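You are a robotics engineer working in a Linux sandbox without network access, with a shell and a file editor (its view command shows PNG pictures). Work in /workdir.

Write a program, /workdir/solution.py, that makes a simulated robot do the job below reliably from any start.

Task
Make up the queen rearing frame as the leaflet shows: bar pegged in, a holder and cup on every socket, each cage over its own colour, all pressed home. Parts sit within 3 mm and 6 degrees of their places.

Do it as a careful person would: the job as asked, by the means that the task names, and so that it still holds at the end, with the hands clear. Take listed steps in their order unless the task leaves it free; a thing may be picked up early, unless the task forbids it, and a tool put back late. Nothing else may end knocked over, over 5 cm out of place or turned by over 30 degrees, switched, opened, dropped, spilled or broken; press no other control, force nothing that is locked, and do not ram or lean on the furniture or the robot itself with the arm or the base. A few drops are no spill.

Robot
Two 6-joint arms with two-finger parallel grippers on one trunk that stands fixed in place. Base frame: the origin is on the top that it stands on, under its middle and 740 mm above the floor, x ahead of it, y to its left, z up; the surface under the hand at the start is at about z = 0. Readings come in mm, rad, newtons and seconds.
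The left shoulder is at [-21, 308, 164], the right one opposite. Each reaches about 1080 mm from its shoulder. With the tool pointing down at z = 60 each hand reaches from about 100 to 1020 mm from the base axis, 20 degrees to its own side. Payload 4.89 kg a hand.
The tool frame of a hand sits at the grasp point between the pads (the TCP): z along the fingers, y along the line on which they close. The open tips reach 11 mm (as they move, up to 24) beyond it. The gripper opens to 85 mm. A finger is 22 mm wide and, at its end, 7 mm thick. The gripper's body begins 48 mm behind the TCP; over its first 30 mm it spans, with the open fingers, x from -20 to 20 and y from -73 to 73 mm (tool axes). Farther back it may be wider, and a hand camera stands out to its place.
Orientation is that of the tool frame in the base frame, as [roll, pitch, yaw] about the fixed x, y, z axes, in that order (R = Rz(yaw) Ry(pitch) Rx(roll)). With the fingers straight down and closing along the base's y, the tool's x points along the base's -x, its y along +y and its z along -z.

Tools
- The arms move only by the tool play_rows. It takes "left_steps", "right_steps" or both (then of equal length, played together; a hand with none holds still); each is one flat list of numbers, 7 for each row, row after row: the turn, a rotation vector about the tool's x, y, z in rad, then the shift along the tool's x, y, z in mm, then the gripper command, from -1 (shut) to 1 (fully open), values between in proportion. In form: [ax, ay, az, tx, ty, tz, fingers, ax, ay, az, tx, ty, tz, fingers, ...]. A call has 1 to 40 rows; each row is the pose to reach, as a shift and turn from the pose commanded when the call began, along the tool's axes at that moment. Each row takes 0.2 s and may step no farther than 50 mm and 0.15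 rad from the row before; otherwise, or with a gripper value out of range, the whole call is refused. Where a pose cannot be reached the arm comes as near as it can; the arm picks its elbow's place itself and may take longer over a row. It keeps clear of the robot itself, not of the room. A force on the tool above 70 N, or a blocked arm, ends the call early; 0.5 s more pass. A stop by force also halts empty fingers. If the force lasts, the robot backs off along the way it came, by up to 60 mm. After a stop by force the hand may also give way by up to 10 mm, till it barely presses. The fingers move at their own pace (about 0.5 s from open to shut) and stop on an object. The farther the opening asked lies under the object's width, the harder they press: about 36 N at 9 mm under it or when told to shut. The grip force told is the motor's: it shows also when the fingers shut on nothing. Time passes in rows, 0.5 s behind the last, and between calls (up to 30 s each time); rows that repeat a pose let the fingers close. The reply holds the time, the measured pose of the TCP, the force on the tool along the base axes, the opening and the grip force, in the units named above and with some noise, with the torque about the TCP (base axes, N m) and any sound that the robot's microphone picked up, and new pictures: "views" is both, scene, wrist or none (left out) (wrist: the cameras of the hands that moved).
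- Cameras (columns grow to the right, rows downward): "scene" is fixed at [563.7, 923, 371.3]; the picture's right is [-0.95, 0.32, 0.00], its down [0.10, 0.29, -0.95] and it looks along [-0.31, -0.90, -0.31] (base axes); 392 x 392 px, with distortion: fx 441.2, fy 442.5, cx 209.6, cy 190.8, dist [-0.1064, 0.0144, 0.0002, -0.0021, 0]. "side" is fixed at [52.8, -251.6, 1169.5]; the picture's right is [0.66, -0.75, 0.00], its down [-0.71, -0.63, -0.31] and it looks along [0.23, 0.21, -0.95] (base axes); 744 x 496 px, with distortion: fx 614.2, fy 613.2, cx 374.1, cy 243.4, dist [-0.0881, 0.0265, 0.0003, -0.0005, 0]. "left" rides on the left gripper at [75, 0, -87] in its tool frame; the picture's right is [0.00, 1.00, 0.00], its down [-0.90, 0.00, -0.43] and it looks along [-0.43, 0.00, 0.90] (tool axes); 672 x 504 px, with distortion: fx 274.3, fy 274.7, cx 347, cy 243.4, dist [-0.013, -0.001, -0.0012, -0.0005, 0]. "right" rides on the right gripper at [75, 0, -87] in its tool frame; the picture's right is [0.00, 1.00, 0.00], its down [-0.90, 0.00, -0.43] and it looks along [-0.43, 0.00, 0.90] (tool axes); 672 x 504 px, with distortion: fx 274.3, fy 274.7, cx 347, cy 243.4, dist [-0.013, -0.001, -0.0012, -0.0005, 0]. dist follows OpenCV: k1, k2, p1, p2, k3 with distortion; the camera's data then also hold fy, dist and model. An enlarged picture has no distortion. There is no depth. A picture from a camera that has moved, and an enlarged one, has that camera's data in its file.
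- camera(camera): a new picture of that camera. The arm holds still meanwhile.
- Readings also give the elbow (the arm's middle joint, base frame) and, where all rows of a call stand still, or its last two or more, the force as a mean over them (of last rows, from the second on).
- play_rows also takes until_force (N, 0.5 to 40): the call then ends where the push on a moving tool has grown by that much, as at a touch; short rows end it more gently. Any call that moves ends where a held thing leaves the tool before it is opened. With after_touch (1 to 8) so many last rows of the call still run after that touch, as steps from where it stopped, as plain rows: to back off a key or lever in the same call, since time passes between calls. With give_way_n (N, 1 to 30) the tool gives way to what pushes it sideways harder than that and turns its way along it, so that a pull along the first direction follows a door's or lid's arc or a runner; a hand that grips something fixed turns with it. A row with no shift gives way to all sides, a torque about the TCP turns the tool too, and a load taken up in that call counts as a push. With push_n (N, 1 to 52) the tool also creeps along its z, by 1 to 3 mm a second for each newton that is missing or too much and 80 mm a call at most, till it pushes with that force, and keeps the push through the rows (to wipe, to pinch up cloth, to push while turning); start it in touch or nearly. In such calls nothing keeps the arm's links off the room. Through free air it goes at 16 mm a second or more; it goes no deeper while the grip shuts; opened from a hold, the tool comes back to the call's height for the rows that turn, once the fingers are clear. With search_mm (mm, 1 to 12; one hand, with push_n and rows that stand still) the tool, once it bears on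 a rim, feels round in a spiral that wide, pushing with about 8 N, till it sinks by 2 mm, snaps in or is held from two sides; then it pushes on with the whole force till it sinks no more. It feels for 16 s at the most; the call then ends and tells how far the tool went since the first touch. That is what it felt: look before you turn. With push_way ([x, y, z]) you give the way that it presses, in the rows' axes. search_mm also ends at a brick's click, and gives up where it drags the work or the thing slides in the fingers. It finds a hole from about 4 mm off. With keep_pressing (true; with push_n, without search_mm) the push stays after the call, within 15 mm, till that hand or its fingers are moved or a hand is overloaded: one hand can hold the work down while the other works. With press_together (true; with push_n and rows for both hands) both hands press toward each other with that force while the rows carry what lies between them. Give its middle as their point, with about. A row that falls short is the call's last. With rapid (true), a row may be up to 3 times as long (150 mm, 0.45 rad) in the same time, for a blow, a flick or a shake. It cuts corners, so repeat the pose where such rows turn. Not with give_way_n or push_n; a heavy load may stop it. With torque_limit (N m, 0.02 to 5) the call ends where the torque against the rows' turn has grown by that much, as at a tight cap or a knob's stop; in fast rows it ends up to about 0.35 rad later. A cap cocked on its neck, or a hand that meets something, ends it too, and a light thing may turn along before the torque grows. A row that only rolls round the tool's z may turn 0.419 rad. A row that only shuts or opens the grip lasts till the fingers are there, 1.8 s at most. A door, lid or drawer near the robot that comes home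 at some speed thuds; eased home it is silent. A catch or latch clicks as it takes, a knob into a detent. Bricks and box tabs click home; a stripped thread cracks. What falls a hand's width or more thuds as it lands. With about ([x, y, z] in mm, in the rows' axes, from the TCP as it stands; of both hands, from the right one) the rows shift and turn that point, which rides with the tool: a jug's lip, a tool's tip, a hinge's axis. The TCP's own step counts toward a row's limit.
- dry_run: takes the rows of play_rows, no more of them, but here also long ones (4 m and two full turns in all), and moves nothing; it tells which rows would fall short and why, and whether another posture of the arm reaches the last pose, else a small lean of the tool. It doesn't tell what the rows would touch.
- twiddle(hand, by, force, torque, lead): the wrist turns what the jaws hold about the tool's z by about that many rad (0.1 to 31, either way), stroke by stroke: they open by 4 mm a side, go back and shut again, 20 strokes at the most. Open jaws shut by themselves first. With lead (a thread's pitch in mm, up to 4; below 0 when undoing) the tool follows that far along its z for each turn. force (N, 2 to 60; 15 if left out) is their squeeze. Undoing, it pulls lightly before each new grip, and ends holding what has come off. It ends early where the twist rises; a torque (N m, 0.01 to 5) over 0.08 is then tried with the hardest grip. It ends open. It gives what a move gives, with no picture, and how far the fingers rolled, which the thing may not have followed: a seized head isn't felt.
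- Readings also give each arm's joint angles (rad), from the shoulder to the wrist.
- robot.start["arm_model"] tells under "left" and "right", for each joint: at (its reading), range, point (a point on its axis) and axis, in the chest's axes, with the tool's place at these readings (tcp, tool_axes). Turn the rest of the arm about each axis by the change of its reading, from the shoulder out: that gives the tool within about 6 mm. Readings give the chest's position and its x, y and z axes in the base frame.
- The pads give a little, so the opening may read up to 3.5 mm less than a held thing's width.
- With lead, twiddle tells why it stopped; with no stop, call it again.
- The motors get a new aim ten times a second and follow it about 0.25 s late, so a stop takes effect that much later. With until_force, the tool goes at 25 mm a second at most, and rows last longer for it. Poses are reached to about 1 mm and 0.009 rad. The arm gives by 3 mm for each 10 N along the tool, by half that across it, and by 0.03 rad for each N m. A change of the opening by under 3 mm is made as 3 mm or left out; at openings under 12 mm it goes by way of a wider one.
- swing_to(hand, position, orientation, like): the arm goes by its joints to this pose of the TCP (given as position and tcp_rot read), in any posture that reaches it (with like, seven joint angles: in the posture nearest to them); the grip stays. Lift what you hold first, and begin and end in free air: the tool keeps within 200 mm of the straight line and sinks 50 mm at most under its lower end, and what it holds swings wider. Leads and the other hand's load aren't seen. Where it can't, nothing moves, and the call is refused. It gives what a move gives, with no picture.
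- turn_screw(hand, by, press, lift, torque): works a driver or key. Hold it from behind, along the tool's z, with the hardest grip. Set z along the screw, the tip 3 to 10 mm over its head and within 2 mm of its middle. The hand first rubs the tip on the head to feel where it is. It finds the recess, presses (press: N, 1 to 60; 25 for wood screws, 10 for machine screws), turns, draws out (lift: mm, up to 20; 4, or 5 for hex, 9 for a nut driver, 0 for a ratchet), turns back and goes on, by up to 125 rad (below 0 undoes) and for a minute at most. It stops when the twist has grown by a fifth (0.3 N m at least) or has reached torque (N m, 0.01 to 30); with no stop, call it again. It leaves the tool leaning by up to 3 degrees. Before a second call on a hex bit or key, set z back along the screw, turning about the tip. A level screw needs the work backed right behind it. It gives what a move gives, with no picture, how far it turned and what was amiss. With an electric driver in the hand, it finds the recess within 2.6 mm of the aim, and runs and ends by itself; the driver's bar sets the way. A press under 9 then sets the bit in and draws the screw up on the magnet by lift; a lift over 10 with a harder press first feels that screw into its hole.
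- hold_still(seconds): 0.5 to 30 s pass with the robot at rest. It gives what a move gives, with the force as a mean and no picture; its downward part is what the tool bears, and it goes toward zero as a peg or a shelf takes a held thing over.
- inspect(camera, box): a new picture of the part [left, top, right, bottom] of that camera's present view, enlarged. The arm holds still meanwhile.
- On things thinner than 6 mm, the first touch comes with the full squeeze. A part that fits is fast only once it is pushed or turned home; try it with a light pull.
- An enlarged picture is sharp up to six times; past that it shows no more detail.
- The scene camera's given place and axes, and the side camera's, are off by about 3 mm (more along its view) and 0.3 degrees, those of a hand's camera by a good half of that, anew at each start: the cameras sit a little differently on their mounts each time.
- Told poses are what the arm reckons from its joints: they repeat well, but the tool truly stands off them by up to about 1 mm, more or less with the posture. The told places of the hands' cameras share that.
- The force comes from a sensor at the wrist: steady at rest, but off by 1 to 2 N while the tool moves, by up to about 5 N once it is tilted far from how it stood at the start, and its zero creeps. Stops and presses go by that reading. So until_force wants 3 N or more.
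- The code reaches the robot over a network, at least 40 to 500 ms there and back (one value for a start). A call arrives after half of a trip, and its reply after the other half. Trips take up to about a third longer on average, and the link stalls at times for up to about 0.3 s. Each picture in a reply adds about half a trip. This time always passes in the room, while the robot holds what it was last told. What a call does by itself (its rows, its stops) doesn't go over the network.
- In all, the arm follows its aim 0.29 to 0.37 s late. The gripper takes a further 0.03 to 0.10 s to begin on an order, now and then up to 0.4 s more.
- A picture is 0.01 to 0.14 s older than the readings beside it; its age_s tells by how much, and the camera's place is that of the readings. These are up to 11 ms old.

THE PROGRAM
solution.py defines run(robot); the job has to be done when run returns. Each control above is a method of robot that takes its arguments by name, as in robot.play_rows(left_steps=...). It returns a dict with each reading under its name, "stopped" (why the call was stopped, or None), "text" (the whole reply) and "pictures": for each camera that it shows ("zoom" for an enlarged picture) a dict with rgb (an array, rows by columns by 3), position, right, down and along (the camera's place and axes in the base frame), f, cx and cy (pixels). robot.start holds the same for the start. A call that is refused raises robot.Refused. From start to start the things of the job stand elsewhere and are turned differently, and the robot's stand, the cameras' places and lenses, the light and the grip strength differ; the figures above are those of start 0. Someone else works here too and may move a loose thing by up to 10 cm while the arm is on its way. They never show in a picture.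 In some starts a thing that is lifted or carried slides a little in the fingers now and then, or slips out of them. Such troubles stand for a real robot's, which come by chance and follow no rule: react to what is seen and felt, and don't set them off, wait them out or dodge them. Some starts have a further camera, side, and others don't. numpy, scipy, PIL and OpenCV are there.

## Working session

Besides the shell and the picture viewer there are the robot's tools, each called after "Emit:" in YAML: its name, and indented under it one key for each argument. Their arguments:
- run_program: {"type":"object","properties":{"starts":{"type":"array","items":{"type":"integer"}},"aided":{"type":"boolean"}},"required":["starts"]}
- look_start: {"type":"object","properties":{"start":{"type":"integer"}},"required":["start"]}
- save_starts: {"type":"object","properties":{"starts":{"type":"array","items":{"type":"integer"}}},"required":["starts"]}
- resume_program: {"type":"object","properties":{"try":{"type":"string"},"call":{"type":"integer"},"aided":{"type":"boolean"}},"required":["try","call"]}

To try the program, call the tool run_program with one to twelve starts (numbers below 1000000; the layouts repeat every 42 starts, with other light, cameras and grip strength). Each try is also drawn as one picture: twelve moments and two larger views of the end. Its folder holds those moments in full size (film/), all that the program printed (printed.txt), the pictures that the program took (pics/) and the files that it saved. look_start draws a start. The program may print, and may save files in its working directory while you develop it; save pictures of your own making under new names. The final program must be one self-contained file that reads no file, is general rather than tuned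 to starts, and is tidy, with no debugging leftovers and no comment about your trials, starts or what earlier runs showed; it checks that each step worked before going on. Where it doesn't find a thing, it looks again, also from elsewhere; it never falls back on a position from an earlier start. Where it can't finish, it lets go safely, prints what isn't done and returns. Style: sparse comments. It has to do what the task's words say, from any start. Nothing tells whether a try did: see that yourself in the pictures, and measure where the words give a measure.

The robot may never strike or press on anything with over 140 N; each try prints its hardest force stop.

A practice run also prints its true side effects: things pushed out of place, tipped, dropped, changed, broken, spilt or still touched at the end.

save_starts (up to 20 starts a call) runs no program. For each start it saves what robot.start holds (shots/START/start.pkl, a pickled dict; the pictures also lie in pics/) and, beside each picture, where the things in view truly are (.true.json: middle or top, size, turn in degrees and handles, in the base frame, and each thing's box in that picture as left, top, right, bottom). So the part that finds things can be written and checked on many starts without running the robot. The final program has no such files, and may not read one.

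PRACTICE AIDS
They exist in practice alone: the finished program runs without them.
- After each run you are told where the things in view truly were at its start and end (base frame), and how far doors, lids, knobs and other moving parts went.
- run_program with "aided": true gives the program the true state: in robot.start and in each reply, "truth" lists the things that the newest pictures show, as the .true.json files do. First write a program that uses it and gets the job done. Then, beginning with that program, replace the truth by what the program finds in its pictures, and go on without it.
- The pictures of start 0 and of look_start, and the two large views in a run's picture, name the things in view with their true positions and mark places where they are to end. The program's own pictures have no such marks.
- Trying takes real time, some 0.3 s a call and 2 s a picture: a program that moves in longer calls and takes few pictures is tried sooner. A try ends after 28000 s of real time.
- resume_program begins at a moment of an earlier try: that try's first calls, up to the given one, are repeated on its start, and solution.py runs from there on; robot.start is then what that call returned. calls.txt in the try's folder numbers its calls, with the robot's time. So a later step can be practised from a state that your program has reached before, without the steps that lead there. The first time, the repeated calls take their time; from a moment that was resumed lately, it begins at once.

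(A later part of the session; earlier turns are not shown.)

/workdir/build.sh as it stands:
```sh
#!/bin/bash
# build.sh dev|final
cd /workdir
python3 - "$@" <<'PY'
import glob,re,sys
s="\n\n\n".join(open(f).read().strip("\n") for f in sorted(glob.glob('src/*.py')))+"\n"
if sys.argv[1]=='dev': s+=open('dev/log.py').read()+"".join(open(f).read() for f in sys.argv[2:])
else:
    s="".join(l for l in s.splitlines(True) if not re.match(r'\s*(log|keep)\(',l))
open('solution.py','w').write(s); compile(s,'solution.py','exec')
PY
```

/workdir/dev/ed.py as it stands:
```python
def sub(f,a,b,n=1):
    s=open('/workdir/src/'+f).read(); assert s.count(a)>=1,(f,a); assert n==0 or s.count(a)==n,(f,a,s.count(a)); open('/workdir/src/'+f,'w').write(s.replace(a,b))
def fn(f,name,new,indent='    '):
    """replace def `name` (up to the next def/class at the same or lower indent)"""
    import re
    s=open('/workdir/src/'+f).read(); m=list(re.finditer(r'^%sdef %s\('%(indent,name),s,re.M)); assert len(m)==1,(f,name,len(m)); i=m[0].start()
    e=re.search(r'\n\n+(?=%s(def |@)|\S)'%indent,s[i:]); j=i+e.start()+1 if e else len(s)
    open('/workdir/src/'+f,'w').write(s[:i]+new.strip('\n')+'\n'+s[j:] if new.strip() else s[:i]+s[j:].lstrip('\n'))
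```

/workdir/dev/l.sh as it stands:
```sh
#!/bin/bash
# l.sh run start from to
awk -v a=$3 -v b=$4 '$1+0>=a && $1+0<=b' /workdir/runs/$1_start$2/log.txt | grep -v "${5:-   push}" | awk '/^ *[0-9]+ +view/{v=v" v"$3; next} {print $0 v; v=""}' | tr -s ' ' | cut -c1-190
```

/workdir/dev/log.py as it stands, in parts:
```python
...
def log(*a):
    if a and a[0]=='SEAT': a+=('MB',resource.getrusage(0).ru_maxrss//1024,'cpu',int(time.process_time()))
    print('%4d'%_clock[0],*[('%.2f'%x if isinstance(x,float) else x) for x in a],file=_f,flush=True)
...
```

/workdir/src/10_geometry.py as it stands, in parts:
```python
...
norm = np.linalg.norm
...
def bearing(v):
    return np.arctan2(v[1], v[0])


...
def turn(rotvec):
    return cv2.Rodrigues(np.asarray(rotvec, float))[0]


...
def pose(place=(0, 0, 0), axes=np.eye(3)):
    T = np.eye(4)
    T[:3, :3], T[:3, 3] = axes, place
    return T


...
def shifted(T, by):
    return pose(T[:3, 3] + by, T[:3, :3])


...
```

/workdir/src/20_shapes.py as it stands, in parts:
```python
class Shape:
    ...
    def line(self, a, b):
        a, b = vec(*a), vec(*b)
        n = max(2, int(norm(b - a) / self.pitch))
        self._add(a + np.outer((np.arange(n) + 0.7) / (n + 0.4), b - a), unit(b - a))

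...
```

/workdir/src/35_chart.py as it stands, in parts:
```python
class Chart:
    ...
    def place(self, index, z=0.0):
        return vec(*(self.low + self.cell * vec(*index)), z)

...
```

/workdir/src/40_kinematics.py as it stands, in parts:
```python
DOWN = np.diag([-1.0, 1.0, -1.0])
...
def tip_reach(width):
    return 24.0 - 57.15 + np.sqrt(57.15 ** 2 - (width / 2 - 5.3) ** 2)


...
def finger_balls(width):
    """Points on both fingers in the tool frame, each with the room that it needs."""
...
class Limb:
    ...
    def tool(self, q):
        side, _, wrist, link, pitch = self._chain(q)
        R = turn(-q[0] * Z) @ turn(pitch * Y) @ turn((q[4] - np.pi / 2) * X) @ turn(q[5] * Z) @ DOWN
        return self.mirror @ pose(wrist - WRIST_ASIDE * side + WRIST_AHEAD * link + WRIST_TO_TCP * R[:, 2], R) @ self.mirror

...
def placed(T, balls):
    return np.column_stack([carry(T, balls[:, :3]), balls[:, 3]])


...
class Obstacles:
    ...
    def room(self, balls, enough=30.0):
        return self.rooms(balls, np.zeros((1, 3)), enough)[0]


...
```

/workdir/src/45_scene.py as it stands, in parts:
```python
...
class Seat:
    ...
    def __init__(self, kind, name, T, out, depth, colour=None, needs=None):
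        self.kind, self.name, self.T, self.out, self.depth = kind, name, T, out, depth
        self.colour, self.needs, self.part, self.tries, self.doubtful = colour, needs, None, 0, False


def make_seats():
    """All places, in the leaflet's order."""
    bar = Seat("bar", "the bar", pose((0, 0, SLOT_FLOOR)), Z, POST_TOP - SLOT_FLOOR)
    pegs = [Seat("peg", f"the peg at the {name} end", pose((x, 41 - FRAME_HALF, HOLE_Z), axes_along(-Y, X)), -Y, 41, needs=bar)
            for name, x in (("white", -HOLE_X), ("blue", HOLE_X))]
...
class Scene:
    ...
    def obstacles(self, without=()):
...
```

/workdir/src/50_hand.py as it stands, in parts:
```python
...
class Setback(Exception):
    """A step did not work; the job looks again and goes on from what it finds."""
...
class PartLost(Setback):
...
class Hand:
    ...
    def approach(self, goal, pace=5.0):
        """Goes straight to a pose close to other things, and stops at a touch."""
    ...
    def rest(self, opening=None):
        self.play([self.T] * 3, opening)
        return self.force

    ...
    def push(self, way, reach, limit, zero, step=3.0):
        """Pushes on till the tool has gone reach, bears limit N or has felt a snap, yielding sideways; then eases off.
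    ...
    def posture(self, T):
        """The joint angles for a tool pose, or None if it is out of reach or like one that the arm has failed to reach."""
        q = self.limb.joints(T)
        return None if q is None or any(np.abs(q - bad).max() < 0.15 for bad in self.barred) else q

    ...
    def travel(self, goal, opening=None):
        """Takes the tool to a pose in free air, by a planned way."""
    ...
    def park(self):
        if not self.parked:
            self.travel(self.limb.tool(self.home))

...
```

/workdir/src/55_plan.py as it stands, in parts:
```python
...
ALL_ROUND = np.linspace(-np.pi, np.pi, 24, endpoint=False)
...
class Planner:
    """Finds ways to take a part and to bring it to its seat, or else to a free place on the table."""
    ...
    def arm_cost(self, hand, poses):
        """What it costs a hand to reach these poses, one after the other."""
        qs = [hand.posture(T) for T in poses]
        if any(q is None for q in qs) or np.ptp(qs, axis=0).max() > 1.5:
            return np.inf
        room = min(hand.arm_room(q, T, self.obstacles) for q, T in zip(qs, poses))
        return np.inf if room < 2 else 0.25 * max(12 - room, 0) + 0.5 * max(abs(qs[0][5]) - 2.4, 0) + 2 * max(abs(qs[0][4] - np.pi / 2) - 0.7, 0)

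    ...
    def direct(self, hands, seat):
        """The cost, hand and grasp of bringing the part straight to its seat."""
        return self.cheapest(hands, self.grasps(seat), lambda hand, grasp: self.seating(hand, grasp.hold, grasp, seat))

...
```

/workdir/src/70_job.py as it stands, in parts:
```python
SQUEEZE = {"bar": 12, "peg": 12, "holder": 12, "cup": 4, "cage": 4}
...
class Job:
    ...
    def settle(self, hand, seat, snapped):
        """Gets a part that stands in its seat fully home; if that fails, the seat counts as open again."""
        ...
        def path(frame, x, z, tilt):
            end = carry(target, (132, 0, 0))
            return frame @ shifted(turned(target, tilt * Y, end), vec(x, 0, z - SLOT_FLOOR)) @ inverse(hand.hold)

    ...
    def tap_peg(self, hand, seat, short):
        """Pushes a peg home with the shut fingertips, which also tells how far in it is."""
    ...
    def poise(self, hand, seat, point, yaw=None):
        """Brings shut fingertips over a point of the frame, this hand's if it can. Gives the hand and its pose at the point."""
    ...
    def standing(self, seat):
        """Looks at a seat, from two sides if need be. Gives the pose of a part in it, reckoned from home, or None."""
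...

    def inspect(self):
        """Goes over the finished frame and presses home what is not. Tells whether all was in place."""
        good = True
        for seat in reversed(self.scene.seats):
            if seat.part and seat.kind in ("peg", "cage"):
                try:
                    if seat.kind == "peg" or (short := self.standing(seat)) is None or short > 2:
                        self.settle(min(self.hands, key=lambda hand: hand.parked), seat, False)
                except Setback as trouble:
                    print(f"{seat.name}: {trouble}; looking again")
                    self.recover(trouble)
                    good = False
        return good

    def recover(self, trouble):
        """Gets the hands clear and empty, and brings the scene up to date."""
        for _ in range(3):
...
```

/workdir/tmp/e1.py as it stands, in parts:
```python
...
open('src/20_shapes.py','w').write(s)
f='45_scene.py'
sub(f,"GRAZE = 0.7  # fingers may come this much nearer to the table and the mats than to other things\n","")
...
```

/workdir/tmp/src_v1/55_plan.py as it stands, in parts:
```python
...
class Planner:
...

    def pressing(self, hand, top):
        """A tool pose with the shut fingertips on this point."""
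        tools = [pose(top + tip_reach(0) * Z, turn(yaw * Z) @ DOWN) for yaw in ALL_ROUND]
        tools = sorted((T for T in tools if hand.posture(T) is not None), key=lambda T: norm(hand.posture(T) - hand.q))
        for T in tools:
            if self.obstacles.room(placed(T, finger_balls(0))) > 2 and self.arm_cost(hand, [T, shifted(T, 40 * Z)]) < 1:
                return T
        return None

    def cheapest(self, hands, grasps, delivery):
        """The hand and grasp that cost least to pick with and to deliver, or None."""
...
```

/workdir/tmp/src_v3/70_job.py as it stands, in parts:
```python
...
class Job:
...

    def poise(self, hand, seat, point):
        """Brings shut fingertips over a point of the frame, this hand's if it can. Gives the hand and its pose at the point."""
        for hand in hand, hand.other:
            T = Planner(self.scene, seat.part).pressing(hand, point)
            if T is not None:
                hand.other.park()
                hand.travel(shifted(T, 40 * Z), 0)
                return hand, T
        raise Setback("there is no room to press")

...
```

```bash
cd /workdir; r=$(ls -d runs/*_start7 | tail -1); echo $r; dev/l.sh ${r:5:3} 7 0 9999 | cut -c1-130 | grep -v " frame \["
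```

```text
runs/040_start7
2048 TRUE PEGS [([363.0, -93.0, 66.0], 9), ([367.0, 151.0, 66.0], 9)] travel look
2052 stands [0.6 0.2 0.3] [0.4 1.3 9.7] 0.64
2052 LOOKED the peg at the blue end [9, 9]
2052 pinch right [ 0.3 -0. -1. ] [ 1. -0. -0.3] [-53.7 0. 32.2] 23.00
2070 TRUE PEGS [([363.0, -94.0, 66.0], 2), ([367.0, 151.0, 66.0], 9)] rest pinch_peg
2074 TRUE PEGS [([363.0, -93.0, 66.0], 3), ([367.0, 151.0, 66.0], 9)] rest pinch_peg
2085 stands [0.1 0.7 0.2] [ 0.7 1.1 -1.4] 0.78
2085 LOOKED the peg at the blue end [3, 9]
2106 TRUE PEGS [([363.0, -94.0, 66.0], 6), ([367.0, 151.0, 66.0], 9)] nudge push
2108 TRUE PEGS [([365.0, -94.0, 66.0], 5), ([368.0, 151.0, 66.0], 9)] nudge push
2109 TAP -0.29 2.79 1.00
2111 TRUE PEGS [([365.0, -94.0, 66.0], 8), ([368.0, 151.0, 66.0], 9)] line tap_peg
2120 stands [0.2 0.9 0.2] [ 0.7 1.2 -8.8] 0.68
2120 LOOKED the peg at the blue end [8, 9]
2120 pinch right [ 0.3 -0. -1. ] [ 1. -0. -0.3] [-53.7 -0. 32.2] 23.00
2138 TRUE PEGS [([364.0, -93.0, 66.0], 2), ([368.0, 151.0, 66.0], 9)] rest pinch_peg
2141 TRUE PEGS [([365.0, -93.0, 66.0], 3), ([368.0, 151.0, 66.0], 9)] rest pinch_peg
2151 stands [ 0.2 -0.2 0.1] [ 0. 1. -1.4] 0.85
2151 LOOKED the peg at the blue end [3, 9]
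2175 TAP -0.28 2.65 1.00
2177 TRUE PEGS [([366.0, -93.0, 66.0], 6), ([368.0, 151.0, 66.0], 9)] line tap_peg
2186 stands [0.5 0.4 0.2] [ 0.7 0.7 -2.2] 0.77
2186 LOOKED the peg at the blue end [6, 9]
2186 pinch right [ 0.3 -0. -1. ] [ 1. -0. -0.3] [-53.7 0. 32.2] 23.00
2204 TRUE PEGS [([365.0, -94.0, 66.0], 3), ([368.0, 151.0, 66.0], 9)] rest pinch_peg
2207 TRUE PEGS [([366.0, -94.0, 66.0], 2), ([368.0, 151.0, 66.0], 9)] nudge push
2210 TRUE PEGS [([366.0, -94.0, 66.0], 3), ([368.0, 151.0, 66.0], 9)] rest pinch_peg
2220 stands [0.4 0.9 0.2] [ 0.4 -0.1 -1.7] 0.70
2220 LOOKED the peg at the blue end [3, 9]
2241 TRUE PEGS [([367.0, -94.0, 66.0], 2), ([368.0, 151.0, 66.0], 9)] nudge push
2243 TAP 0.87 2.99 1.00
2245 TRUE PEGS [([367.0, -94.0, 66.0], 3), ([368.0, 151.0, 66.0], 9)] line tap_peg
2254 stands [ 1.1 1.1 -0. ] [ 0.5 0.3 -1.7] 0.77
2254 LOOKED the peg at the blue end [3, 9]
2254 pinch right [ 0.3 -0. -1. ] [ 1. -0. -0.3] [-53.7 0. 32.2] 23.00
2272 TRUE PEGS [([367.0, -94.0, 66.0], 1), ([368.0, 151.0, 66.0], 9)] rest pinch_peg
2278 TRUE PEGS [([366.0, -94.0, 66.0], 3), ([368.0, 151.0, 66.0], 9)] rest pinch_peg
2289 stands [-0.4 0.7 0.9] [ 0.6 1.3 -0.4] 0.70
2289 LOOKED the peg at the blue end [3, 9]
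2309 TRUE PEGS [([367.0, -94.0, 66.0], 2), ([368.0, 150.0, 66.0], 9)] nudge push
2311 TAP 0.70 2.48 1.00
2313 TRUE PEGS [([367.0, -94.0, 66.0], 6), ([368.0, 150.0, 66.0], 9)] line tap_peg
2322 stands [0.7 1.3 1.8] [ 1.2 -0.4 -3.1] 0.61
2322 LOOKED the peg at the blue end [6, 9]
2322 pinch right [ 0.3 -0. -1. ] [ 1. -0. -0.3] [-53.7 -0. 32.2] 23.00
2340 TRUE PEGS [([367.0, -94.0, 66.0], 3), ([368.0, 150.0, 66.0], 9)] rest pinch_peg
2355 stands [-0.1 0.6 0.2] [0.2 1.1 1.8] 0.84
2355 LOOKED the peg at the blue end [3, 9]
2374 TRUE PEGS [([370.0, -94.0, 68.0], 9), ([367.0, 150.0, 67.0], 11)] nudge push
2375 TRUE PEGS [([425.0, -102.0, 66.0], 81), ([365.0, 134.0, 66.0], 10)] nudge push
2375 frame wide 2.50 0.08 [ 3.3 -0. 0. ] 0.10 v28 v29
2375 frame wide 5 0.08 [5.8 0. 0. ] 0.15
2375 frame wide 8 0.15 [9.7 0. 0. ] 0.19
2375 frame wide 12 0.15 [17.9 0.1 0. ] 0.25
2375 frame wide 4 0.25 [18. -3.9 0. ] 0.25
2392 SETBACK the frame is not where it was
2404 frame wide 2.50 0.14 [-1.6 3.5 -0.1] 0.16 v30 v31
2404 frame wide 5 0.14 [ 4.8 3. -0.2] 0.15
2404 frame wide 8 0.14 [-5.5 7.5 -0. ] 0.16
2404 frame wide 12 0.14 [ 1.3 -9.5 0. ] 0.18
2404 frame wide 4 0.14 [-2.1 3.3 -0. ] 0.15
2404 SETBACK the frame is not where it was
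2425 frame wide 2.50 0.14 [-0.9 3.5 0.1] 0.16 v32 v33
2425 frame wide 5 0.14 [ 5.4 2.9 -0. ] 0.16
2425 frame wide 8 0.14 [-4.9 7.5 -0. ] 0.15
2425 frame wide 12 0.14 [ 1.5 -9.4 -0. ] 0.20
2425 frame wide 4 0.20 [ 3.1 -9.3 0.1] 0.29
2425 SETBACK the frame is not where it was
2447 frame wide 2.50 0.14 [-1.4 3.5 0. ] 0.17 v34 v35
2447 frame wide 5 0.14 [ 5.3 3.1 -0.2] 0.15
2447 frame wide 8 0.14 [3.4 2.3 0. ] 0.16
2447 frame wide 12 0.14 [ 0.6 -9.6 -0. ] 0.17
2447 frame wide 4 0.14 [-1.6 3.3 -0. ] 0.15
2447 SETBACK the frame is not where it was
2469 frame wide 2.50 0.14 [-1.2 3.6 0.1] 0.16 v36 v37
2469 frame wide 5 0.14 [-4. 7.3 -0.1] 0.16
2469 frame wide 8 0.14 [ 8.1 2.9 -0. ] 0.15
2469 frame wide 12 0.14 [ 1. -9.4 -0. ] 0.16
2469 frame wide 4 0.14 [-2.1 3.3 -0.1] 0.15
2469 SETBACK the frame is not where it was
2491 frame wide 2.50 0.14 [-2.6 2.6 -0. ] 0.16 v38 v39
2491 frame wide 5 0.14 [ 5.2 2.8 -0.1] 0.15
2491 frame wide 8 0.14 [-5.2 7.4 0. ] 0.16
2491 frame wide 12 0.14 [ 1. -9.6 0. ] 0.17
2491 frame wide 4 0.14 [-1.6 3.2 -0.1] 0.15
2491 SETBACK the frame is not where it was
2512 frame wide 2.50 0.14 [-1.4 3.3 0. ] 0.17 v40 v41
2512 frame wide 5 0.14 [ 4.9 2.7 -0.1] 0.16
2512 frame wide 8 0.14 [-5.6 7.3 -0. ] 0.16
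2512 frame wide 12 0.14 [ 1.1 -9.7 0. ] 0.21
2512 frame wide 4 0.21 [ 3.2 -9.4 0.1] 0.29
2512 SETBACK the frame is not where it was
2534 frame wide 2.50 0.14 [-1.4 3.3 -0.2] 0.16 v42 v43
2534 frame wide 5 0.14 [ 4.9 2.7 -0.2] 0.16
2534 frame wide 8 0.14 [ 4. 2.1 -0.1] 0.16
2534 frame wide 12 0.14 [ 1.6 -9.6 -0.3] 0.21
2534 frame wide 4 0.21 [ 3.6 -9.4 -0.2] 0.29
2534 SETBACK the frame is not where it was
2556 frame wide 2.50 0.14 [-1.1 3.4 0. ] 0.16 v44 v45
2556 frame wide 5 0.14 [-3.9 7.2 -0. ] 0.15
2556 frame wide 8 0.14 [ 4. 2.2 -0. ] 0.15
2556 frame wide 12 0.14 [ 0.8 -9.6 -0.1] 0.16
2556 frame wide 4 0.14 [-3.7 2.8 -0. ] 0.15
2556 SETBACK the frame is not where it was
2578 frame wide 2.50 0.13 [-1.2 3.2 0. ] 0.16 v46 v47
2578 frame wide 5 0.13 [-3.5 7.1 0.1] 0.15
2578 frame wide 8 0.13 [8.3 2.5 0. ] 0.15
2578 frame wide 12 0.13 [ 1.4 -9.7 0.1] 0.17
2578 frame wide 4 0.13 [-1.4 3.1 0. ] 0.15
2578 SETBACK the frame is not where it was
2597 frame wide 2.50 0.14 [-1.5 3.6 -0. ] 0.17 v48 v49
2597 frame wide 5 0.14 [ 4.7 3. -0.2] 0.15
2597 frame wide 8 0.14 [-5.8 7.5 0. ] 0.15
2597 frame wide 12 0.14 [ 1. -9.6 -0.1] 0.19
2597 frame wide 4 0.19 [ 3.5 -9.2 -0. ] 0.29
2597 SETBACK the frame is not where it was
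```

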